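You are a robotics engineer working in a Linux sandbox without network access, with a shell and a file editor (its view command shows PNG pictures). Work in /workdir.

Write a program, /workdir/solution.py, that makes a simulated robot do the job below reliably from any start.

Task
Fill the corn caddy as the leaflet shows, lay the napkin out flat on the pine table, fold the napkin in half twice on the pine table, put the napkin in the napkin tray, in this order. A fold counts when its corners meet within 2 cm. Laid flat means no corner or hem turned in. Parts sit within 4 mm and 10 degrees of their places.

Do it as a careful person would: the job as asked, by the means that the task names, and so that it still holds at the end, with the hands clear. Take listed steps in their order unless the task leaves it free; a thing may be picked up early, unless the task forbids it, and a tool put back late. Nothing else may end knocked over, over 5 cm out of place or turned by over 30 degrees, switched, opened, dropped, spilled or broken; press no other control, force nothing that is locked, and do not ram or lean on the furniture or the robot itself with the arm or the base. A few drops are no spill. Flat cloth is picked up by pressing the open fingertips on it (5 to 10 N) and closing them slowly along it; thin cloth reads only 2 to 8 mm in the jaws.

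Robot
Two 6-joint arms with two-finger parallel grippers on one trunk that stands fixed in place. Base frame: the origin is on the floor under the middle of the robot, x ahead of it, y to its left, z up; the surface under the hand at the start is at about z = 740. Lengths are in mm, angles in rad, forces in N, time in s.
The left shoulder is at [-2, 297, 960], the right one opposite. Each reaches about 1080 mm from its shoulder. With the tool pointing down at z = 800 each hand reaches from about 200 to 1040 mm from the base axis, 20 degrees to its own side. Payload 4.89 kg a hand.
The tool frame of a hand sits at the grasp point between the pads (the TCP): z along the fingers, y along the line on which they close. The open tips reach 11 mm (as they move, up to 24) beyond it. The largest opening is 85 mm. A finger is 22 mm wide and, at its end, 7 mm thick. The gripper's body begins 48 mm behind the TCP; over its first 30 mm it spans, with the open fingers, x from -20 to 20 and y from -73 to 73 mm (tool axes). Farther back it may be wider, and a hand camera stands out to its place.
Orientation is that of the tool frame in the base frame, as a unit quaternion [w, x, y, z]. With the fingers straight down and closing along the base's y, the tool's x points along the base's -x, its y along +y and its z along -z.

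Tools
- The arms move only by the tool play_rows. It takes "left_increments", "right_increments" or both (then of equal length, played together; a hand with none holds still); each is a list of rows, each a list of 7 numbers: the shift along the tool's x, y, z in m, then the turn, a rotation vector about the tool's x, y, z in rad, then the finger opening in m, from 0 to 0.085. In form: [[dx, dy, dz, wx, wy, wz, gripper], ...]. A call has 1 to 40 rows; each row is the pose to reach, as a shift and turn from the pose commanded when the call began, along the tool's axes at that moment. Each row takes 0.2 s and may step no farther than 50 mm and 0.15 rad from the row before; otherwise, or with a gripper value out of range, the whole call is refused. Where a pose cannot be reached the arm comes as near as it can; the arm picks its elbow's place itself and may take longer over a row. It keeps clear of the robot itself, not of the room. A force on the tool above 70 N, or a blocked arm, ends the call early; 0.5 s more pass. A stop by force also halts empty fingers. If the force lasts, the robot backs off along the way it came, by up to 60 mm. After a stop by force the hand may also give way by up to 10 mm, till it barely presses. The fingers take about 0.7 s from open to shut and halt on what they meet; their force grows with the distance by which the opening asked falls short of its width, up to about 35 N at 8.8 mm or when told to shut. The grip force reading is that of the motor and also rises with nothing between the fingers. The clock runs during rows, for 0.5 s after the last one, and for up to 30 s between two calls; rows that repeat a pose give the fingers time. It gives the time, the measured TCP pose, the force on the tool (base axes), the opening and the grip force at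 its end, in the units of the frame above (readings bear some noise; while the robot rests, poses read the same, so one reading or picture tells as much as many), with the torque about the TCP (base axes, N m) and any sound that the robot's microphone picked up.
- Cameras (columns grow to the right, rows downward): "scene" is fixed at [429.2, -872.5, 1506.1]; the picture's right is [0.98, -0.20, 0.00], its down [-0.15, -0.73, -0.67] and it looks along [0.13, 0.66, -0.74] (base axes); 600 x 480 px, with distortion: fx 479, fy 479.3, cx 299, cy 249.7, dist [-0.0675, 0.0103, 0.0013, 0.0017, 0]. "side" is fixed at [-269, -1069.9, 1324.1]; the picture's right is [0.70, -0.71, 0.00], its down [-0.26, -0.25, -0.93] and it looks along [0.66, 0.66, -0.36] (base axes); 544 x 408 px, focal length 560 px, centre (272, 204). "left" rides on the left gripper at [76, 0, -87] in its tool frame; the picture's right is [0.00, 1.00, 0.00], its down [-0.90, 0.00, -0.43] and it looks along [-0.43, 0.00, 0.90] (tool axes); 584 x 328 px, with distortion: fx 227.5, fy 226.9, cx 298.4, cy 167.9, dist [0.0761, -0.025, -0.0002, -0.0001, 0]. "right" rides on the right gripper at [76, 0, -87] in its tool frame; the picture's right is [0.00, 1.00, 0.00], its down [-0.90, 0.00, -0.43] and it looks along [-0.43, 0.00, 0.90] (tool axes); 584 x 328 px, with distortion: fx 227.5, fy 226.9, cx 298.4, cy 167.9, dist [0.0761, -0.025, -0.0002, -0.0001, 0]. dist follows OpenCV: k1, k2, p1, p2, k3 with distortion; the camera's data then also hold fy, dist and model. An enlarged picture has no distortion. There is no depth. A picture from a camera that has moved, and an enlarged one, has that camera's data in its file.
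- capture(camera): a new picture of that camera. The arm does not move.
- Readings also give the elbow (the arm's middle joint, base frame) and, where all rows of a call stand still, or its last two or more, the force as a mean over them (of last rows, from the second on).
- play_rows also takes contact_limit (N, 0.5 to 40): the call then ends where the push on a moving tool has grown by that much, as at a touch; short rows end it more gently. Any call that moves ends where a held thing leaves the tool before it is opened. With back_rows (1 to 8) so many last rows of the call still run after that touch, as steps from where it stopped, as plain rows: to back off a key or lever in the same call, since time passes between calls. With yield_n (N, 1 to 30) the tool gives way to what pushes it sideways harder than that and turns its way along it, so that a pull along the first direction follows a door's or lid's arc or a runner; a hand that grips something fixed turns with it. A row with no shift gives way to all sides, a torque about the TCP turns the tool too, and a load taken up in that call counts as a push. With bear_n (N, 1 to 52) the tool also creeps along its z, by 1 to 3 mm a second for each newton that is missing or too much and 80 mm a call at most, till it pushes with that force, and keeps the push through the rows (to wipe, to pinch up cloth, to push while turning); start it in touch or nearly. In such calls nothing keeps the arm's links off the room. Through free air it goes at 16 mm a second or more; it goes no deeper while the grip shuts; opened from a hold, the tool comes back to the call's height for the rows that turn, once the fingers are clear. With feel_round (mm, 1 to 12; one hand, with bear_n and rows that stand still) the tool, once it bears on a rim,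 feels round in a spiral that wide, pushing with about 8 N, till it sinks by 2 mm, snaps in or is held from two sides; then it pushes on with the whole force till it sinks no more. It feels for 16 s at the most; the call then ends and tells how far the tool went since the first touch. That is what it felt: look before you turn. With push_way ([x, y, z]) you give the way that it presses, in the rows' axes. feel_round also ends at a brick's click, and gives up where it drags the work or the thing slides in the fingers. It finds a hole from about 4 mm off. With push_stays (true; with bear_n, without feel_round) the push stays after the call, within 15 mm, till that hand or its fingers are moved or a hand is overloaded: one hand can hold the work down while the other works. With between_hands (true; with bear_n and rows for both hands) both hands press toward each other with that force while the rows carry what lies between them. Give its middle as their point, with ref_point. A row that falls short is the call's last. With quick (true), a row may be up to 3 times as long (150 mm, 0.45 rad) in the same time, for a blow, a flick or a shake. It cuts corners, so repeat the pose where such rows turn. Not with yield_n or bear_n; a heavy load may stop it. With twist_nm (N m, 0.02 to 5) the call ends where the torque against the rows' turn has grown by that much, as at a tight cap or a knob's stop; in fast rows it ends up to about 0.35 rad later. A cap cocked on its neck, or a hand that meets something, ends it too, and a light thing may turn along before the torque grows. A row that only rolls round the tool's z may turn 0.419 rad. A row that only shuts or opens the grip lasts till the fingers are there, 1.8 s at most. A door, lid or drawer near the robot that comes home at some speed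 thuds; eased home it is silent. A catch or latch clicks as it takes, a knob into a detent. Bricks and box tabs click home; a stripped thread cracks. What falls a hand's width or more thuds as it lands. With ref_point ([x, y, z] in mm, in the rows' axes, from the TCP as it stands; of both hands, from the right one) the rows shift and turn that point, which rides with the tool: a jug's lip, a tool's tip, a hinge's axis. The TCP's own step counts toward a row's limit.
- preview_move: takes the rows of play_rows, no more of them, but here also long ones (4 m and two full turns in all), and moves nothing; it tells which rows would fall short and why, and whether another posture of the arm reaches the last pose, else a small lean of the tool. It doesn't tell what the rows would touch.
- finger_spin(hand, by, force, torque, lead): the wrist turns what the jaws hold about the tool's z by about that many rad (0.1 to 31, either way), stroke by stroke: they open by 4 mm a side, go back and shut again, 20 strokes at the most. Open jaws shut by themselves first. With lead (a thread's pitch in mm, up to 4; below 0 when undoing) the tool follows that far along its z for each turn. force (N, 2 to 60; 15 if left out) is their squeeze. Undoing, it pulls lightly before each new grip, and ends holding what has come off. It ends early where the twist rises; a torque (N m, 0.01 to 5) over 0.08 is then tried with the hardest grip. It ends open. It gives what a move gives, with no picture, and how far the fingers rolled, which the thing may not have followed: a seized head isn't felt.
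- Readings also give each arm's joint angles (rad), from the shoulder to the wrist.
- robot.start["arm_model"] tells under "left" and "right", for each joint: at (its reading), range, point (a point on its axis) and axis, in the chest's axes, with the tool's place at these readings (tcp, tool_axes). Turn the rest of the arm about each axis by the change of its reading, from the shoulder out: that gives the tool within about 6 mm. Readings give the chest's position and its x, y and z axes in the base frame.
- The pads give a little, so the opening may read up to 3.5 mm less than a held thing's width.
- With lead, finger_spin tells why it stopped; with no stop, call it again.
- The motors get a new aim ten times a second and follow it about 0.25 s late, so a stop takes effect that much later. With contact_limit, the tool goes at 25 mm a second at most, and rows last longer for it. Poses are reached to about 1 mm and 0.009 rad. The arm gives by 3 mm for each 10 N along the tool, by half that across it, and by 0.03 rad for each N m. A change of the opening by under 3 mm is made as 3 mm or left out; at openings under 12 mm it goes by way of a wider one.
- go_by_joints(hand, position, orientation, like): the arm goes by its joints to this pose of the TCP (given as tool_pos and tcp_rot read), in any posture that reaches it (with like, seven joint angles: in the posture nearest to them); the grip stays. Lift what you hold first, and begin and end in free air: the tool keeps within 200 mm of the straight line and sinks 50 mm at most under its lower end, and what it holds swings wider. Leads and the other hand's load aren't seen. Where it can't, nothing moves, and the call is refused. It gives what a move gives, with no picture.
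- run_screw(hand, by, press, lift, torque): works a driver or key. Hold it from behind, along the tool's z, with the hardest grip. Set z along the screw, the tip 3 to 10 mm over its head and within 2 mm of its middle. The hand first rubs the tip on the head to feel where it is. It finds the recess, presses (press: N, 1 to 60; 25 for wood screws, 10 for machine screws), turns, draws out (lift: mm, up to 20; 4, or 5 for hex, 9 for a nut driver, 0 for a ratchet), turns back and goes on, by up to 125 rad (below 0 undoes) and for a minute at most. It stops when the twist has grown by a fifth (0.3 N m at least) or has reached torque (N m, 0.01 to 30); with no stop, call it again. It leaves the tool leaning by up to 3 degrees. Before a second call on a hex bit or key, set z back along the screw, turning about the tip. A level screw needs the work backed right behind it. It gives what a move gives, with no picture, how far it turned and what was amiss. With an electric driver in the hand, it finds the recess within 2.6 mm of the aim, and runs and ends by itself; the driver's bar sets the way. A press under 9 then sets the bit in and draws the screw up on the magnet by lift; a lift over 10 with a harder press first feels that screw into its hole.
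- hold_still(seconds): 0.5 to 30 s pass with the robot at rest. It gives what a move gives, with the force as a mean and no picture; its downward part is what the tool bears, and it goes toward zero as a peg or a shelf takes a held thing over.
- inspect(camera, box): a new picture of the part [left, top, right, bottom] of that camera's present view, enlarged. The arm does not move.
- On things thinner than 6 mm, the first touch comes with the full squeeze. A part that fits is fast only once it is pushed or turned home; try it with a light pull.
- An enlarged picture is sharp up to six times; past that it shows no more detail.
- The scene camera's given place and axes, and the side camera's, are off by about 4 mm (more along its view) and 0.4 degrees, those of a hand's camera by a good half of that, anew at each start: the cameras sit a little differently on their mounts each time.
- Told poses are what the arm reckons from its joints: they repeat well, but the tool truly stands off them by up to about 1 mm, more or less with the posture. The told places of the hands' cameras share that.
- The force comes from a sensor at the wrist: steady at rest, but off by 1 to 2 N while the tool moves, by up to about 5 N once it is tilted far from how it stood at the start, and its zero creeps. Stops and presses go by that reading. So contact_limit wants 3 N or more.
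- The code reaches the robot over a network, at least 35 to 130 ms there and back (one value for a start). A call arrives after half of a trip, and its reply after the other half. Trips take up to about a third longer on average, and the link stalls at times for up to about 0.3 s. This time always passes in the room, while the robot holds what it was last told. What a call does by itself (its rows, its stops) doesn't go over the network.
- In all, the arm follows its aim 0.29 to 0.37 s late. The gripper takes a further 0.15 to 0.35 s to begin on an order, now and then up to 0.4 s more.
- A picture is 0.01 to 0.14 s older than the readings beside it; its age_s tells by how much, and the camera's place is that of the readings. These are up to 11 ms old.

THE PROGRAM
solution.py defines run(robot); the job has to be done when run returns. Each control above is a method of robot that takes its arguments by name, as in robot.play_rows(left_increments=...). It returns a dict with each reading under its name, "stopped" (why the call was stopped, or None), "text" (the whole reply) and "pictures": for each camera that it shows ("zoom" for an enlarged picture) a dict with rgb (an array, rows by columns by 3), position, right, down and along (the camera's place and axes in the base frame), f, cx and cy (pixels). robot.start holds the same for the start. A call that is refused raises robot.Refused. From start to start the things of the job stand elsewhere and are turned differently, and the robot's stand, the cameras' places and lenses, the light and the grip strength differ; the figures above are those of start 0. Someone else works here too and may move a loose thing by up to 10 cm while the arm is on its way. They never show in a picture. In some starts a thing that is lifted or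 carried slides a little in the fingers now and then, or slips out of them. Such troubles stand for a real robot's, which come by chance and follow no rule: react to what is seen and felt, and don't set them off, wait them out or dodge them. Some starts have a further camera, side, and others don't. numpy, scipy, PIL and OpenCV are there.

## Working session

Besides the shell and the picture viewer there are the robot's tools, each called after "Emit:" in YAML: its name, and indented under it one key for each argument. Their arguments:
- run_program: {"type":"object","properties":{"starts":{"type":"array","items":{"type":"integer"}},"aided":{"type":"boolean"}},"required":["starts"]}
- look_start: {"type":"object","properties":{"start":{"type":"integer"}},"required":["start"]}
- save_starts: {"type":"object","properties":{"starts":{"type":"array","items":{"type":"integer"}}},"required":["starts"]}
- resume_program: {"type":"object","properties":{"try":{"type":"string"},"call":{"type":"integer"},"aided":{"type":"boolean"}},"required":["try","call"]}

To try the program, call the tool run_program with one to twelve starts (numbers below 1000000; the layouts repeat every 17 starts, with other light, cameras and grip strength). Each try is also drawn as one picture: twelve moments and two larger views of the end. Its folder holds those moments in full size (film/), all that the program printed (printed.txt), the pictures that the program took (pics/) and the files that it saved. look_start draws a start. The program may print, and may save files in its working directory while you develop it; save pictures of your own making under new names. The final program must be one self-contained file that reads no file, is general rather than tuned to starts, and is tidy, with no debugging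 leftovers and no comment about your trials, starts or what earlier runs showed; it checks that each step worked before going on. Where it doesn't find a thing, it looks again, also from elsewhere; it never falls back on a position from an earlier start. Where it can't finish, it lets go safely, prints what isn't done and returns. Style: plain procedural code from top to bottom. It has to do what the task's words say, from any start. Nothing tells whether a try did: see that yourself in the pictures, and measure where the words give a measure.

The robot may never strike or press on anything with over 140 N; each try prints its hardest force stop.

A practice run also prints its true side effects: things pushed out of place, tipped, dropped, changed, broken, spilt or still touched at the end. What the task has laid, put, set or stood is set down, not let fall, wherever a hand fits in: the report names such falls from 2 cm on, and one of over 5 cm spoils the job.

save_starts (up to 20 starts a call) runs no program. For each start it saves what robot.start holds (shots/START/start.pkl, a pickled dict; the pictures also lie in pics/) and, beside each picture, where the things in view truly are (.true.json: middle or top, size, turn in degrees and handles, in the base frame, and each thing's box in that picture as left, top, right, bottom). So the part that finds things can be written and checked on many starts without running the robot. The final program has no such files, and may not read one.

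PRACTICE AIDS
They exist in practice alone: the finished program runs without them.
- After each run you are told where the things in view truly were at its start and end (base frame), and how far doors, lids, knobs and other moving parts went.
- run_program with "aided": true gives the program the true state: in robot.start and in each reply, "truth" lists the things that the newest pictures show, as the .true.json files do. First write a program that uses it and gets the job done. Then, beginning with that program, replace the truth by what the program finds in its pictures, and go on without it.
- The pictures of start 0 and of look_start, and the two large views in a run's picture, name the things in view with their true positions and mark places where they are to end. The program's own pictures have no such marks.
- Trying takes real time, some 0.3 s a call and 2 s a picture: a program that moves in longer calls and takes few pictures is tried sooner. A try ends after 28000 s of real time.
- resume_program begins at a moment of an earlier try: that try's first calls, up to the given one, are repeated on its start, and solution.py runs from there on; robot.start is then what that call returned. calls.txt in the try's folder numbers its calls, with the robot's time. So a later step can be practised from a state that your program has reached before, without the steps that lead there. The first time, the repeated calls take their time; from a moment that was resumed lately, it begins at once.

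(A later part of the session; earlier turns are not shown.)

```bash
cd /workdir && ls && ls src dev && wc -l src/*.py && cat build.sh && cat src/10_base.py
```

```text
build.sh
dev
pics
runs
shots
solution.py
src
start0
v
dev:
base0.py
c1.py
c2.py
c3.py
caddytools.py
cam.py
cloth.py
col.npy
devtools.py
dv.py
e1.py
e10.py
e11.py
e2.py
e3.py
e4.py
e5.py
e6.py
e7.py
e8.py
e9.py
fit021.pkl
fitdev.py
flatview.py
kin.py
kv.py
last.sh
logs.sh
maps.py
mm.py
mont.py
names.py
nap0.py
prim.py
t.py
t2.py
t3.py
t4.py

src:
10_base.py
20_shapes.py
30_finding.py
35_survey.py
40_caddy.py
50_cloth.py
60_napkin.py
  209 src/10_base.py
  218 src/20_shapes.py
  230 src/30_finding.py
  172 src/35_survey.py
  342 src/40_caddy.py
  152 src/50_cloth.py
  279 src/60_napkin.py
 1602 total
#!/bin/bash
# build.sh files... -> solution.py (dev build)
cd /workdir; cat "$@" | grep -v '^ *#real ' > solution.py; python3 -c "import ast;ast.parse(open('solution.py').read())" && date
"""Fills the corn caddy, then spreads the napkin, folds it twice and lays it in its tray.

Lengths are in mm and angles in degrees, in the base frame.
"""
import re
import time  #dev

import cv2
import numpy as np
from scipy import ndimage, optimize
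from scipy.spatial.transform import Rotation

TABLE = 740.0                       # height of the table top
TIP = 24.0                          # shut fingertips reach this far beyond the TCP
HANDS = ('left', 'right')
ARM_AXIS = {'left': np.array([60.0, 420.0]), 'right': np.array([60.0, -420.0])}
UP = np.array([0.0, 0.0, 1.0])

state = {}                          # the robot, its newest readings and what has been found


# ---------------------------------------------------------------- geometry

def unit(v):
    return np.asarray(v, float) / (np.linalg.norm(v, axis=-1, keepdims=True) + 1e-12)


def dist(a, b):
    return np.linalg.norm(np.subtract(a, b), axis=-1)


def heading(v):
    return np.degrees(np.arctan2(v[1], v[0]))


def towards(angle):
    return np.array([np.cos(np.radians(angle)), np.sin(np.radians(angle))])


def left_of(u):
    return np.stack([-u[..., 1], u[..., 0]], -1)


def wrap(angle, period=360):
    return (angle + period / 2) % period - period / 2


def at_height(p, z):
    return np.array([p[0], p[1], z], float)


def turned(axis, angle):
    return Rotation.from_rotvec(unit(axis) * np.radians(angle)).as_matrix()


def down(yaw, tilt=0):
    """The tool pointing down with its camera on the side opposite `yaw`; `tilt` swings the fingers towards `yaw`."""
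    return turned(UP, yaw) @ np.diag([-1.0, 1.0, -1.0]) @ turned([0, 1, 0], -tilt)


# ---------------------------------------------------------------- moving

def act(name, **args):
    reply = getattr(state['robot'], name)(**args)
    if 'left_tool_pos' in reply:
        state['now'] = reply
    if 'truth' in reply: state['truth'] = reply['truth']  #dev
    if reply.get('stopped'): log('stopped', name, reply['stopped'][:90])  #dev
    return reply


def pose(hand):
    w, x, y, z = state['now'][hand + '_tcp_rot']
    return np.array(state['now'][hand + '_tool_pos'], float), Rotation.from_quat([x, y, z, w]).as_matrix()


def width(hand):
    return state['now'][hand + '_width']


def track_of(legs, step, turn):
    """Cuts legs into rows. A leg maps a hand to (place, axes, opening), None for unchanged; 'rows' is its least length."""
    hands = [h for h in HANDS if any(h in leg for leg in legs)]
    last = {h: (*pose(h), state['opening'][h]) for h in hands}
    track = []
    for leg in legs:
        goal, spin, rows = {}, {}, leg.get('rows', 1)
        for h in hands:
            asked = (*leg.get(h, ()), None, None, None)
            goal[h] = [old if new is None else np.array(new, float) for old, new in zip(last[h], asked)]
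            spin[h] = Rotation.from_matrix(last[h][1].T @ goal[h][1]).as_rotvec()
            rows = max(rows, int(np.ceil(max(dist(goal[h][0], last[h][0]) / step, np.linalg.norm(spin[h]) / turn))))
        for f in np.arange(1, rows + 1) / rows:
            track.append({h: (last[h][0] + (goal[h][0] - last[h][0]) * f,
                              last[h][1] @ Rotation.from_rotvec(spin[h] * f).as_matrix(),
                              last[h][2] + (goal[h][2] - last[h][2]) * f) for h in hands})
        last = goal
    return track


def increments(track):
    rows = {}
    for h in track[0]:
        p, R = pose(h)
        rows[h + '_increments'] = [[*(R.T @ (row[h][0] - p) / 1000).tolist(),
                                    *Rotation.from_matrix(R.T @ row[h][1]).as_rotvec().tolist(),
                                    float(np.clip(row[h][2], 0, 85)) / 1000] for row in track]
    return rows


def glide(legs, step=45, turn=0.135, carrying=False, **options):
    """Plays the legs and tells whether they ran to their end. Only a hand that is carrying stops for a lost hold."""
    track = track_of(legs, step, turn)
    while track:
        far = any(dist(track[0][h][0], pose(h)[0]) > 1.08 * step or
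                  Rotation.from_matrix(pose(h)[1].T @ track[0][h][1]).magnitude() > 1.08 * turn for h in track[0])
        if far:
            track = track_of([track[0]], step, turn) + track[1:]
        part = track[:40]
        stopped = act('play_rows', **increments(part), **options)['stopped']
        row = re.search(r'row (\d+)', stopped or '')
        done = min(int(row.group(1)), len(part)) if row else len(part)
        for h, (_, _, opening) in part[done - 1].items():
            state['opening'][h] = float(opening)
        if stopped and (carrying or 'left the tool' not in stopped):
            return False
        track = track[done - bool(stopped and done > 1):]
    return True


def playable(legs):
    reply = act('preview_move', **increments(track_of(legs, 4000, 7)))
    return not any(reply.get(hand + ' hand would fall short') for hand in HANDS)


def hurry(legs, **options):
    return glide(legs, step=100, turn=0.3, quick=True, **options)


# ---------------------------------------------------------------- pictures

def capture(camera):
    return act('capture', camera=camera)['pictures'][camera]


def enlarge(camera, box):
    return act('inspect', camera=camera, box=[int(round(b)) for b in box])['pictures']['zoom']


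def lens(pic):
    K = np.array([[pic['f'], 0, pic['cx']], [0, pic.get('fy', pic['f']), pic['cy']], [0, 0, 1.0]])
    return K, np.array(pic.get('dist', [0.0] * 5), float), np.array([pic['right'], pic['down'], pic['along']], float)


def project(pic, points):
    K, d, axes = lens(pic)
    c = (np.asarray(points, float) - pic['position']) @ axes.T
    z = np.maximum(c[..., 2], 1e-3)
    x, y = c[..., 0] / z, c[..., 1] / z
    r2 = np.minimum(x * x + y * y, 3.0)
    k = 1 + d[0] * r2 + d[1] * r2 * r2
    u = x * k + 2 * d[2] * x * y + d[3] * (r2 + 2 * x * x)
    v = y * k + d[2] * (r2 + 2 * y * y) + 2 * d[3] * x * y
    return np.stack([K[0, 0] * u + K[0, 2], K[1, 1] * v + K[1, 2]], -1)


def rays(pic, pixels):
    K, d, axes = lens(pic)
    n = cv2.undistortPoints(np.asarray(pixels, float).reshape(-1, 1, 2), K, d).reshape(-1, 2)
    v = np.c_[n, np.ones(len(n))] @ axes
    return v / np.linalg.norm(v, axis=1, keepdims=True)


def on_plane(pic, pixels, z):
    v = rays(pic, pixels)
    return pic['position'] + v * ((z - pic['position'][2]) / v[:, 2])[:, None]


def top_map(pic, centre, half=300, z=TABLE + 2):
    """The picture redrawn from straight above at 1 mm a pixel, where it has data, and the place of its first pixel."""
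    g = np.arange(-half, half, dtype=float)
    X, Y = np.meshgrid(centre[0] + g, centre[1] + g)
    px = project(pic, np.dstack([X, Y, np.full_like(X, z)])).astype(np.float32)
    h, w = pic['rgb'].shape[:2]
    seen = (px[..., 0] > 0) & (px[..., 0] < w - 1) & (px[..., 1] > 0) & (px[..., 1] < h - 1)
    return cv2.remap(pic['rgb'], px[..., 0], px[..., 1], cv2.INTER_LINEAR), seen, np.array(centre[:2], float) - half


def disc(r):
    return cv2.getStructuringElement(cv2.MORPH_ELLIPSE, (2 * r + 1, 2 * r + 1))


def smooth(img, sigma):
    return cv2.GaussianBlur(np.float32(img), (0, 0), sigma)


def grow(mask, r):
    return cv2.distanceTransform(np.uint8(~(mask > 0)), cv2.DIST_L2, 5) <= r


def local_mean(img, where, sigma):
    if not where.any():
        return np.zeros_like(img)
    return (smooth(img * where, sigma) + 1e-3 * img[where].mean()) / (smooth(where, sigma) + 1e-3)


def sample(img, points):
    p = np.round(points).astype(int)
    return img[np.clip(p[..., 1], 0, img.shape[0] - 1), np.clip(p[..., 0], 0, img.shape[1] - 1)]
```

```bash
cd /workdir && cat src/50_cloth.py src/60_napkin.py
```

```text
# ---------------------------------------------------------------- seeing the napkin

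SIDE = 350.0                        # the napkin's side
CHECK = SIDE / 24                   # one square of its pattern


def cloth_map(rgb, seen):
    """Finds the red and white napkin in a top map: its mask, red squares, outline and the run of its weave."""
    L = np.log(smooth(rgb, 1.2) + 4)
    bg, rg = L[..., 2] - L[..., 1], L[..., 0] - L[..., 1]
    lit = seen & (L[..., 0] > np.percentile(L[..., 0][seen], 70) - 0.6)
    wood = lit & (bg < np.percentile(bg[lit], 45))
    tint = bg + 1.3 * rg
    tint -= np.median(tint[wood])
    red = seen & (tint > 0.6) & (cv2.morphologyEx(tint, cv2.MORPH_TOPHAT, np.ones((25, 25))) > 0.5)
    peaks = red & (tint == cv2.dilate(tint, disc(7)))
    labels = cv2.connectedComponents(np.uint8(grow(red, 17)))[1]
    votes = np.bincount(labels[peaks], minlength=2)
    if votes.max() < 8:
        return None
    red &= labels == votes.argmax()
    level = np.median(tint[peaks & red])
    bright = L[..., 0] > local_mean(L[..., 0], red, 15) - 0.5
    sure = seen & grow(red, 24) & bright & (tint > 0.24 * level)
    sure = cv2.morphologyEx(np.uint8(sure), cv2.MORPH_OPEN, disc(2)) > 0
    inner = ndimage.binary_fill_holes(~grow(~grow(sure, 10), 11))
    bare = seen & ~grow(sure, 14) & (np.abs(tint) < 0.2) & bright
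    hi, lo = local_mean(bg, sure & ~red, 14), local_mean(bg, bare, 14)
    pale = seen & grow(sure, 17) & bright & (bg > (hi + lo) / 2) & (bg > lo + 0.06)
    mask = ndimage.binary_fill_holes(pale | inner | (sure & (tint > 0.4 * level)))
    n, labels, stats, _ = cv2.connectedComponentsWithStats(cv2.morphologyEx(np.uint8(mask), cv2.MORPH_OPEN, disc(3)))
    if n < 2:
        return None
    mask = np.uint8(labels == 1 + stats[1:, 4].argmax())
    inside = ~grow(mask == 0, 2)
    shade = np.exp(-rg)
    gy, gx = np.gradient(smooth((shade - local_mean(shade, inside, 15)) * inside, 3.5))
    saddle = (np.gradient(gx, axis=1) - np.gradient(gy, axis=0) + 2j * np.gradient(gx, axis=0)) * ~grow(mask == 0, 7)
    return {'mask': mask, 'red': (tint > 0.62 * level) & (mask > 0), 'outline': outline_of(mask),
            'weave': saddle * saddle / (np.abs(saddle) + 1e-9), 'share': mask.sum() / SIDE ** 2,
            'middle': np.array(ndimage.center_of_mass(mask))[::-1], 'cut': (grow(mask, 3) & ~seen).any()}


def outline_of(mask):
    """The outline at even steps of 2 mm, with the inside on its left."""
    P = max(cv2.findContours(mask, cv2.RETR_EXTERNAL, cv2.CHAIN_APPROX_NONE)[0], key=len)[:, 0].astype(float)
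    if cv2.contourArea(P.astype(np.float32), True) < 0:
        P = P[::-1]
    P = ndimage.gaussian_filter1d(np.vstack([P, P[:1]]), 1.0, axis=0, mode='wrap')
    along = np.r_[0, np.cumsum(dist(P[1:], P[:-1]))]
    at = np.arange(0, along[-1], 2.0)
    return np.c_[np.interp(at, along, P[:, 0]), np.interp(at, along, P[:, 1])]


def hems(cloth):
    """Straight stretches of the outline that run with the weave, best first: (score, one end, other end, fit)."""
    P = cloth['outline']
    along = np.roll(P, -6, 0) - np.roll(P, 6, 0)
    along /= np.linalg.norm(along, axis=1, keepdims=True) + 1e-9
    band = P[:, None] + np.arange(8, 24, 3)[None, :, None] * left_of(along)[:, None]
    weave = ndimage.gaussian_filter1d(sample(cloth['weave'], band).sum(1), 6, mode='wrap')
    skew = np.degrees(np.abs(np.angle(weave * np.exp(-4j * np.arctan2(along[:, 1], along[:, 0]))))) / 4
    good = np.clip((17 - skew) / 8, -1, 1)
    ends = {int(dist(P, v).argmin()) for v in cv2.approxPolyDP(P.astype(np.float32)[:, None], 3, True)[:, 0]}
    found = []
    for i in ends:
        for j in ends:
            length, run = dist(P[i], P[j]), np.arange(i, j + (j < i) * len(P) + 1) % len(P)
            if length < 120 or 2 * len(run) > min(1.13 * length, SIDE + 25):
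                continue
            if (along[run[6:-6]] @ unit(P[j] - P[i])).min() > 0.72:
                fit = good[run[5:-5]].mean()
                found.append((2 * len(run) * fit, P[i], P[j], fit))
    return sorted(found, key=lambda hem: -hem[0])


def tips(cloth):
    """The pointed places of the outline and how pointed they are."""
    round_ = disc(35).astype(np.float32)
    sharp = 1 - sample(cv2.filter2D(np.float32(cloth['mask']), -1, round_ / round_.sum()), cloth['outline'])
    peak = (sharp == ndimage.maximum_filter1d(sharp, 27, mode='wrap')) & (sharp > 0.55)
    return cloth['outline'][peak], sharp[peak]


def red_grid(cloth):
    """The red squares that hang together as one grid: their columns and rows, and their middles."""
    core = cv2.erode(np.uint8(cloth['red']), np.ones((3, 3)))
    _, _, stats, middles = cv2.connectedComponentsWithStats(core, connectivity=4)
    middles = middles[1:][(stats[1:, 4] > 12) & (stats[1:, 4] < 400)]
    if len(middles) < 9:
        return np.zeros((1, 2), int), np.zeros((1, 2))
    u = towards(np.degrees(np.angle(cloth['weave'].sum())) / 4) * 2 * CHECK
    first = int(dist(middles, middles.mean(0)).argmin())
    found, used, todo = {(0, 0): middles[first]}, {first}, [((0, 0), np.array([u, left_of(u)]))]
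    for key, steps in todo:
        for axis, sign in ((0, 1), (0, -1), (1, 1), (1, -1)):
            beside = (key[0] + sign * (axis == 0), key[1] + sign * (axis == 1))
            off = dist(middles, found[key] + sign * steps[axis])
            k = int(off.argmin())
            if beside not in found and k not in used and off[k] <= 9:
                new = steps.copy()
                new[axis] = (steps[axis] + sign * (middles[k] - found[key])) / 2
                found[beside] = middles[k]
                used.add(k)
                todo.append((beside, new))
    keys = np.array(list(found))
    return keys - keys.min(0), np.array(list(found.values()))


def on_cloth(known, seen, wanted):
    """Where the cloth's own points `wanted` lie, going by the nearby points `known` that are `seen`."""
    places = []
    for point in np.reshape(wanted, (-1, 2)):
        r = dist(known, point)
        weight = np.exp((r.min() - r) / 22)[:, None]
        places.append(np.linalg.lstsq(np.c_[np.ones(len(r)), known - point] * weight, seen * weight, rcond=None)[0][0])
    return np.array(places)


def flat_sheet(cloth):
    """For a napkin that shows all its squares: its rim side by side, how much is missing there, and its midlines."""
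    keys, seen = red_grid(cloth)
    if len(keys) < 130 or (keys.max(0) != 11).any():
        return None
    depth = sample(cv2.distanceTransform(cloth['mask'], cv2.DIST_L2, 5), seen)
    first = [0.5 if np.median(depth[keys[:, k] == 0]) < np.median(depth[keys[:, k] == 11]) else 1.5 for k in (0, 1)]
    known = (2 * keys + first) * CHECK
    whole = ((known > CHECK) & (known < SIDE - CHECK)).all(1)
    s = np.linspace(0, SIDE, 25)
    edge = np.vstack([np.c_[s, 0 * s], np.c_[0 * s + SIDE, s], np.c_[s[::-1], 0 * s + SIDE], np.c_[0 * s, s[::-1]]])
    rim = on_cloth(known[whole], seen[whole], edge).reshape(4, -1, 2)
    half, near, far = SIDE / 2, 15, SIDE - 15
    midlines = on_cloth(known[whole], seen[whole], [(near, half), (far, half), (half, near), (half, far)])
    return {'rim': rim, 'missing': sample(cv2.distanceTransform(1 - cloth['mask'], cv2.DIST_L2, 5), rim),
            'midlines': midlines.reshape(2, 2, 2)}


def box_of(cloth):
    """The corners of the four straight sides that fit the outline."""
    P = cloth['outline']
    box = cv2.boxPoints(cv2.minAreaRect(P.astype(np.float32))).astype(float)
    normals, offsets = [], []
    for a, b in zip(box, np.roll(box, -1, 0)):
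        along, off = (P - a) @ unit(b - a), np.abs((P - a) @ left_of(unit(b - a)))
        side = P[(along > 15) & (along < dist(a, b) - 15) & (off < 35)]
        line = cv2.fitLine(np.float32(side if len(side) > 8 else [a, b]), cv2.DIST_HUBER, 0, 0.01, 0.01).ravel()
        normals.append(left_of(line[:2]))
        offsets.append(left_of(line[:2]) @ line[2:])
    return np.array([np.linalg.lstsq(np.array([normals[k - 1], normals[k]]), [offsets[k - 1], offsets[k]], rcond=None)[0]
                     for k in range(4)])


# ---------------------------------------------------------------- handling the napkin

ON_TABLE = TABLE + TIP + 5          # TCP height with the fingertips just above the cloth


def abreast(middle, facing, span, z, opening=None, rows=1, tilt=0):
    """A leg with both hands on a line through `middle` that lies across `facing`; they close along `facing`."""
    across = towards(facing + 90)
    lean = turned([*across, 0], -tilt)
    leg = {'rows': rows}
    for hand, side in zip(HANDS, (1, -1)):
        place = at_height(middle + side * across * span / 2, z) + TIP * (lean @ UP - UP)
        leg[hand] = (place, lean @ down(facing - side * 90), opening)
    return leg


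def line_of(left, right):
    return (left + right) / 2, wrap(heading(left - right) - 90), dist(left, right)


def hands_line():
    return line_of(pose('left')[0][:2], pose('right')[0][:2])


def hands_for(p, q):
    """The two points as (left, right) for two hands at once, or None where the arms have no room for that."""
    options = []
    for left, right in ((p, q), (q, p)):
        facing = line_of(left, right)[1]
        reach = max(dist(left, ARM_AXIS['left']), dist(right, ARM_AXIS['right']))
        wrists = left + 100 * unit((60, 290) - left), right + 100 * unit((60, -290) - right)
        room = min(dist(a, b) for a in (left, wrists[0]) for b in (right, wrists[1]))
        if -93 <= facing <= 112 and reach < 885 and room > 128:
            options.append((abs(facing) + reach / 10, left, right))
    return min(options, key=lambda option: option[0])[1:] if options else None


def holding(hand):
    return 0.6 < width(hand) < 20


def look_at_napkin(at=None):
    """Maps the napkin from above with the right hand's camera."""
    at = state['lane'] if at is None else at
    hurry([{'left': (at_height(state['lane'] + (-30, 300), 1000), down(-70), 85),
            'right': (at_height(at + (0, -52), 1153), down(90), 85)}, {'right': ()}])
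    rgb, seen, origin = top_map(enlarge('right', [105, 0, 490, 216]), at)
    cloth = cloth_map(rgb, seen)
    if cloth:
        cloth['origin'] = origin
    dev_view(rgb, seen, origin, cloth)  #dev
    return cloth


def press_shut(hands, force):
    """Presses the open fingertips on the cloth and draws them slowly together."""
    opening = max(state['opening'][h] for h in hands)
    legs = [{h: () for h in hands}]
    for k, gap in enumerate([*np.linspace(opening, 13, int((opening - 13) / 3.3) + 1)[1:], 0]):
        legs.append({h: (pose(h)[0] + pose(h)[1][:, 0] * 0.4 * (-1) ** k, None, gap) for h in hands})
    if not glide(legs + [{h: () for h in hands}] * 2, bear_n=force):
        glide([{h: (pose(h)[0] + UP, None, 0) for h in hands}])


def pinch(left, right, opening, force, shifts=None):
    """Pinches the cloth up at two points; a hand that gets nothing tries again, wider and shifted."""
    middle, facing, span = line_of(left, right)
    hurry([abreast(middle, facing, max(span, 240), 900, opening), abreast(middle, facing, span, 830),
           abreast(middle, facing, span, ON_TABLE, rows=2)])
    aims = dict(zip(HANDS, (left, right)))
    if any(dist(pose(h)[0], at_height(aims[h], ON_TABLE)) > 7 for h in HANDS):
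        log('SHORT', info())  #dev
        return False
    press_shut(HANDS, force)
    log('pinch', opening, force, info())  #dev
    for k in (1, 2, 3):
        empty = [h for h in HANDS if width(h) < 1.1]
        if not empty or shifts is None:
            break
        again = {h: aims[h] + k * shifts[HANDS.index(h)] for h in empty}
        glide([{h: (at_height(p, ON_TABLE + 12),) for h, p in again.items()},
               {**{h: (None, None, opening + 6 * k) for h in empty}, 'rows': 3},
               {**{h: (at_height(p, ON_TABLE),) for h, p in again.items()}, 'rows': 2}])
        press_shut(empty, force + 4)
        log('retry', info())  #dev
    return all(holding(h) for h in HANDS)


def carry(legs, **options):
    return glide(legs, carrying=True, **options) and all(holding(h) for h in HANDS)


def open_and_rise(opening):
    glide([{**{h: (None, None, opening) for h in HANDS}, 'rows': 3}, {h: () for h in HANDS},
           {**{h: (pose(h)[0] + 95 * UP,) for h in HANDS}, 'rows': 2}])


def give_up_hold():
    """Lays whatever the hands still hold of the napkin down in the lane, and lets go."""
    log('LOST', info())  #dev
    holders = [h for h in HANDS if holding(h)]
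    if len(holders) == 1 and pose(holders[0])[0][2] > 850:
        hand, lane = holders[0], state['lane']
        side = 1 if hand == 'left' else -1
        other = HANDS[hand == 'left']
        hurry([{other: (at_height(lane + (-30, -side * 330), 1080), down(side * 70), 85),
                hand: (at_height(lane + (-130, 0), 1200), down(-side * 90))}])
        glide([{hand: (at_height(lane + (200, 0), 790),)}, {hand: (at_height(lane + (210, 0), ON_TABLE),)}])
    elif holders:
        glide([{h: (at_height(pose(h)[0], ON_TABLE + 2),) for h in holders}])
    open_and_rise(50)


def footing(cloth, point, along, opening):
    """The place near `point` where both open fingertips stand on the cloth."""
    near = point + np.dstack(np.meshgrid(np.arange(-50, 51, 1.5), np.arange(-50, 51, 1.5))).reshape(-1, 2)
    half = opening / 2
    feet = np.array([a * along + b * left_of(along) for a in (-8, 0, 8) for b in (-half - 5, -half, 0, half, half + 5)])
    cover = sample(cloth['mask'], near[:, None] + feet).mean(1)
    return near[np.argmax(cover * 120 - dist(near, point))] + cloth['origin']


def choose_hem(cloth, last_way):
    """The two ends of the best hem: (hands' points, opening, whether it is a whole side)."""
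    best = None
    for score, a, b, fit in hems(cloth) if cloth['share'] > 0.33 else []:
        along = unit(b - a)
        inward = left_of(along)
        score *= (0.6 if inward[0] * last_way > 0.7 else 1) * (0.93 if abs(along[1]) < 0.6 else 1)
        if score > (best[0] if best else 120):
            opening = state['hem_opening'] if dist(a, b) > 270 else 44
            inset = (opening / 2 + 9) * inward
            points = hands_for(footing(cloth, a + 13 * along + inset, along, opening),
                               footing(cloth, b - 13 * along + inset, along, opening))
            if points:
                best = score, points, opening, dist(a, b) > 315 and fit > 0.9
    return best and best[1:]


def choose_tips(cloth):
    """Two pointed places of a heap that have all the rest on one side."""
    points, sharp = tips(cloth)
    best = None
    for i in range(len(points)):
        for j in range(i):
            along = unit(points[i] - points[j])
            inward = left_of(along) * np.sign((cloth['middle'] - points[i]) @ left_of(along))
            score = sharp[i] + sharp[j] + ((cloth['outline'] - points[i]) @ inward).min() / 200 + 0.05 * np.random.rand()
            if dist(points[i], points[j]) > 140 and (best is None or score > best[0]):
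                pair = hands_for(footing(cloth, points[i], along, 48), footing(cloth, points[j], along, 48))
                if pair:
                    best = score, pair, 48, False
    return best and best[1:]


def spread(cloth, points, opening, whole_side):
    """Lifts the napkin by two points and drapes it along the lane. Gives the way it was drawn along x, or 0."""
    along = unit(points[0] - points[1])
    inward = left_of(along) * np.sign((cloth['middle'] + cloth['origin'] - points[0]) @ left_of(along))
    force = state['hem_force'] if cloth['share'] > 0.6 else 10
    if not pinch(*points, opening, force, (3 * inward - 4 * along, 3 * inward + 4 * along)):
        give_up_hold()
        return 0
    middle, facing, span = hands_line()
    way = 1 if inward @ towards(facing) > 0 else -1
    lane = state['lane']
    if whole_side:
        top, start, end = 1125, lane + (185 * way, 0), lane + (2 - 197 * way, 0)
    else:
        top, start, end = 1190, lane + (-45 + 155 * way, 0), lane + (-20 - 190 * way, 0)
    rise = middle + 90 * inward
    rise[0] = np.clip(rise[0], lane[0] - 200, lane[0] + 140)
    held = carry([abreast(middle + 20 * inward, facing, span - 5, 830, rows=2), abreast(rise, 0.7 * facing, span - 6, 1060),
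                  abreast(start, 0, max(span - 7, 150), top)], step=70, turn=0.22, quick=True)
    if held and not whole_side:
        glide([abreast(start, 0, SIDE - 5, top)], contact_limit=3)
        span = hands_line()[2] - 6
        log('stretch', info())  #dev
    if not (held and carry([abreast(start, 0, span - 4, min(top, 1150) - 15, rows=2),
                            abreast(end + (35 * way, 0), 0, span - 4, 795), abreast(end, 0, span - 3, ON_TABLE, rows=2)])):
        give_up_hold()
        return 0
    open_and_rise(opening + 10)
    return -way


def unroll(cloth, way):
    """Drags the napkin by its trailing corners against `way`, so that the hem that was held rolls out."""
    box = box_of(cloth) + cloth['origin']
    points = hands_for(*[p + 42 * unit(box.mean(0) - p) for p in box[np.argsort(way * box[:, 0])[:2]]])
    if not points:
        return
    middle, facing, span = line_of(*points)
    pull = np.clip(-75 * way, state['lane'][0] - 218 - box[:, 0].min(), None)
    hurry([abreast(middle, facing, span, 900, 0), abreast(middle, facing, span, 830), abreast(middle, facing, span, ON_TABLE, rows=2)])
    glide([{h: () for h in HANDS}, abreast(middle + (pull, 0), facing, span + 14, ON_TABLE, rows=6)], bear_n=5)
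    hurry([{h: (pose(h)[0] + 90 * UP,) for h in HANDS}])


def fold_over(facing, ahead, end):
    """With the fold line in the fingers: lifts the napkin clear and draws it down along `ahead`, the hands to `end`."""
    middle, was, span = hands_line()
    hang = ON_TABLE + SIDE / 2 - 24
    start = end - 245 * ahead
    if not carry([abreast(middle, was, span - 6, 800, rows=2), abreast(middle, was, span - 7, 860),
                  abreast((middle + start) / 2, (was + facing) / 2, span - 7, hang + 35, rows=2),
                  abreast(start, facing, span - 6, hang + 25, rows=3), abreast(start, facing, span - 6, hang + 20, rows=2)]):
        give_up_hold()
        return
    log('hang', info())  #dev
    if not carry([abreast(start + 55 * ahead, facing, span - 5, hang - 20, rows=2),
                  abreast(end - 70 * ahead, facing, span - 4, 790), abreast(end - 12 * ahead, facing, span - 3, 778, rows=2),
                  abreast(end, facing, span - 2, ON_TABLE + 1)]):
        give_up_hold()
        return
    log('laid', info())  #dev
    open_and_rise(28)


def first_fold(cloth, sheet):
    """Folds the flat napkin over the midline that runs away from the robot."""
    points = hands_for(*max(sheet['midlines'], key=lambda line: abs(line[0, 0] - line[1, 0])) + cloth['origin'])
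    if not points:
        return False
    along = unit(points[0] - points[1])
    if pinch(*points, 42, 12, (-4 * along, 4 * along)):
        fold_over(90 * np.sign(hands_line()[1]), towards(-90), state['lane'] + (-15, -78))
    else:
        give_up_hold()
    return True


def second_fold(cloth, way):
    """Folds the halved napkin over its short midline; the firm press brings the lower layer into the fingers too."""
    box = box_of(cloth) + cloth['origin']
    k = int(dist(box[0], box[1]) < dist(box[1], box[2]))
    ends = (box[k] + box[k + 1]) / 2, (box[k + 2] + box[(k + 3) % 4]) / 2
    middle, along = np.mean(ends, 0), unit(ends[0] - ends[1])
    points = hands_for(middle + 71 * along, middle - 71 * along)
    if not points:
        return False
    if pinch(*points, *state['fold_pinch']) and width('left') > 2.6:
        fold_over(0, np.array([way, 0.0]), state['lane'] + (-20 + 100 * way, 0))
    else:
        give_up_hold()
    return True


def into_tray(cloth, way):
    """Takes the folded napkin by its last fold and draws it over the tray's rim, which keeps its free edges straight."""
    box = box_of(cloth) + cloth['origin']
    a, b = box[np.argsort(-way * box[:, 0])[:2]]
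    along = unit(a - b)
    inward = left_of(along) * np.sign(-way * left_of(along)[0])
    opening, inset, force = state['tray_pinch']
    middle = (a + b) / 2 + inset * inward
    points = hands_for(middle + 70 * along, middle - 70 * along)
    if not points:
        return False
    if not (pinch(*points, opening, force) and width('left') > 3.4):
        give_up_hold()
        return False
    middle, was, span = hands_line()
    centre, facing = state['tray']
    ahead = way * towards(facing)
    lean = -way * 35

    def over_tray(along, z, tilt=0, rows=1, slack=6):
        return abreast(centre + along * ahead, facing, span - slack, z, None, rows, tilt)
    held = carry([abreast(middle + 10 * inward, was, span - 6, 815, rows=2), abreast(middle + 70 * inward, was, span - 7, 965),
                  over_tray(-135, 965, lean), over_tray(-135, 912, lean, 3)])
    log('hang', info())  #dev
    held = held and carry([over_tray(-90, 902, lean * 0.9, 2), over_tray(-40, 872, lean * 0.6, 2), over_tray(-5, 820, lean * 0.2, 2),
                           over_tray(40, 786, 0, 2, 4), over_tray(57, ON_TABLE + 7, 0, 2, 2)])
    log('in', held, info())  #dev
    open_and_rise(44)
    return True
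```

```bash
cd /workdir; cat dev/devtools.py; cat dev/e10.py; cat dev/e11.py; cat dev/c2.py
```

```text
import json, os
STARTS={(600,0):0,(555,78):1,(560,-1):2,(560,20):3,(554,83):4,(547,122):5,(558,54):6,(553,91):7,(556,72):8,(640,119):9,(560,8):10,(560,4):11,(561,15):12,(560,-8):13,(643,106):14,(557,60):15,(620,-22):16}
def startno(robot):
    p=robot.start['left_tool_pos']
    return STARTS[min(STARTS,key=lambda k:np.hypot(k[0]-p[0],k[1]-p[1]))]
def log(*a):
    open('log.txt','a').write('%.1f '%state['now']['clock']+' '.join(map(str,a))+'\n')
def info():
    return str([np.round(pose(h)[0]).astype(int).tolist() for h in HANDS]).replace(' ','')+' '+str([width(h) for h in HANDS])
def truth(name):
    return [t for t in state.get('truth') or [] if t['name']==name]
def gaps():
    n=truth('napkin')
    if not n: return None
    k=np.array(n[0]['own_corners'])
    return [round(float(dist(k[i],k[j]))) for i,j in ((0,1),(2,3),(1,2),(3,0),(0,2),(1,3))]
def dev_view(rgb,seen,o,c):
    n=truth('napkin'); state['k']=state.get('k',0)+1
    np.savez_compressed('map%02d.npz'%state['k'],rgb=rgb,seen=seen,o=o,true=np.array(n[0]['own_corners']) if n else 0,open=n[0]['lies_open'] if n else 0)
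    if not c: log('VIEW',state['k'],'none'); return
    fs=flat_sheet(c) if c['share']>.8 else None; b=box_of(c)
    log('VIEW',state['k'],'share %.2f'%c['share'],'open',n and n[0]['lies_open'],'miss',fs and '/'.join(str(round(m.max())) for m in fs['missing']),'box',dist(b,np.roll(b,1,0)).round().astype(int).tolist(),'gaps',gaps(),'z',n and [int(p[2]-740) for p in n[0]['own_corners']],'real',round(time.time()-state['t0']))
def begin(robot):
    state.update(robot=robot,now=robot.start,truth=robot.start.get('truth'),t0=time.time())
    state['opening']={h:(lambda w:0 if w<15 else min(w,85))(robot.start[h+'_width']) for h in HANDS}
def run(robot):
    begin(robot); no=startno(robot)
    i=[0,2,3,6,7,8,10,11,12,13,14,16].index(no)
    state['hem_opening'],state['hem_force']=[(36,16),(44,10)][i%2]
    state['fold_pinch']=[(44,25),(48,18),(44,32)][(i//2)%3]
    state['tray_pinch']=[(50,18,25),(54,22,18)][i//6]
    log({k:state[k] for k in ('hem_opening','fold_pinch','tray_pinch')})
    T=truth('pine table')[0]['top']; E=T[0]-395; b=truth('seasoning board')[0]
    hurry([{'left':([E+230,T[1]+480,1100],down(-90),85),'right':([E+230,T[1]-180,1100],down(90),85)},{'right':()}])
    capture('right'); capture('left')
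    tr=[t for t in truth('napkin tray') if 'top' in t][0]; state['tray']=np.array(tr['top'][:2]),wrap(tr['yaw'],90)
    y1=(tr['top'][1]-110*(abs(np.cos(np.radians(tr['yaw'])))+abs(np.sin(np.radians(tr['yaw']))))-8)
    state['lane']=np.array([E+230,(b['centre'][1]+120+y1)/2])
    if i==0:
        r=act('preview_move',**increments([abreast_row for abreast_row in track_of([abreast(state['lane'],0,140,800),abreast(state['lane'],90,140,800),abreast(state['lane']+(500,0),0,140,800)],1000,10)]))
        log('PREVIEW',{k:v for k,v in r.items() if k!='truth'})
    lay=1 if tr['top'][0]<415 else -1
    way=0; pulled=True
    while True:
        c=look_at_napkin(); fs=c['share']>.8 and flat_sheet(c)
        if (fs and fs['missing'].max()<=13) or time.time()-state['t0']>1100: break
        if not pulled and c['share']>.86: log('pull'); unroll(c,way); pulled=True; continue
        way=spread(c,*(choose_hem(c,-way) or choose_tips(c))); pulled=not way
    if not (fs and fs['missing'].max()<=22): return
    log('FOLD1'); first_fold(c,fs); c=look_at_napkin()
    for k in range(2):
        if not 0.43<c['share']<0.56: break
        log('FOLD2'); second_fold(c,lay); c=look_at_napkin()
    for k in range(2):
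        if not 0.2<c['share']<0.3 or max(gaps())>70: break
        log('TRAY')
        if into_tray(c,lay):
            t=state['tray'][0]
            hurry([{'right':(at_height(state['lane']+(0,-200),1000),down(90),85),'left':([t[0],t[1]+52,1050],down(-90),85)},{'left':()}])
            rgb,seen,o=top_map(enlarge('left',[105,0,490,216]),t,z=748.); dev_view(rgb,seen,o,cloth_map(rgb,seen)); break
        c=look_at_napkin()
def counter(tag):
    for k in range(1000):
        try: os.mkdir('/tmp/%s_%d'%(tag,k)); return k
        except FileExistsError: pass
def slide_shut(lead,hem,move,force):
    opening=state['opening'][hem]; gaps_=[opening,*np.linspace(opening,13,int((opening-13)/3.3)+1)[1:],0,0,0]
    legs=[{h:() for h in HANDS}]; n=len(gaps_)
    for k,g in enumerate(gaps_):
        d=np.r_[move,0]*(k+1)/n
        legs.append({lead:(pose(lead)[0]+d+unit(d)*1.5,),hem:(pose(hem)[0]+d,None,g)})
    glide(legs+[{h:() for h in HANDS}]*2,bear_n=force)
def run(robot):
    begin(robot); k=counter('c11'); V=k%4; log('V',V)
    p=pose('right')[0]; state['lane']=p[:2]+(0,52)
    c=look_at_napkin(); box=box_of(c)+c['origin']
    k=int(dist(box[0],box[1])<dist(box[1],box[2]))
    ends=sorted([(box[k]+box[k+1])/2,(box[k+2]+box[(k+3)%4])/2],key=lambda p:-p[1]); along=unit(ends[0]-ends[1])
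    l,r=ends[0]-along*(14 if V!=2 else 9),ends[1]+along*(10 if V!=2 else 28)
    m,f,s=line_of(l,r)
    hurry([abreast(m,f,240,900,42),abreast(m,f,s,830),abreast(m,f,s,ON_TABLE+1,rows=2)])
    press_shut(['right'],8); log('F',info())
    if V==2:
        glide([{'right':(pose('right')[0]+3*UP,)},{'right':(pose('right')[0]+3*UP-np.r_[along*14,0],),'left':(None,turned([1,0,0],-6)@pose('left')[1]),'rows':2}])
        enlarge('left',[220,110,376,230]); press_shut(['left'],8)
        glide([{'right':(pose('right')[0]+np.r_[along*8,0],)}])
    else:
        slide_shut('right','left',-along*[80,80,0,50][V],[5,10,0,8][V])
    log('H',info()); m,f,s=hands_line()
    glide([abreast(m,f,s-4,800,rows=2)]); log('up',info()); enlarge('left',[200,110,396,260])
    fold_over(0,np.array([-1.,0]),state['lane']+(-120,0)); look_at_napkin()
def run(robot):
    begin(robot)
    state['lenses']={h:(robot.start['pictures'][h],pose(h)) for h in HANDS}; state['mount']={h:np.zeros(6) for h in HANDS}
    try:
        hurry([{'left':([420,430,1080],down(-20),85)}])
        log('RESULT',fill_caddy(),'edge',state.get('edge'),'real',round(time.time()-state['t0']))
        aim_at(state['caddy']['p'],0,100,330); photo()
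    finally:
        dev_save()
```

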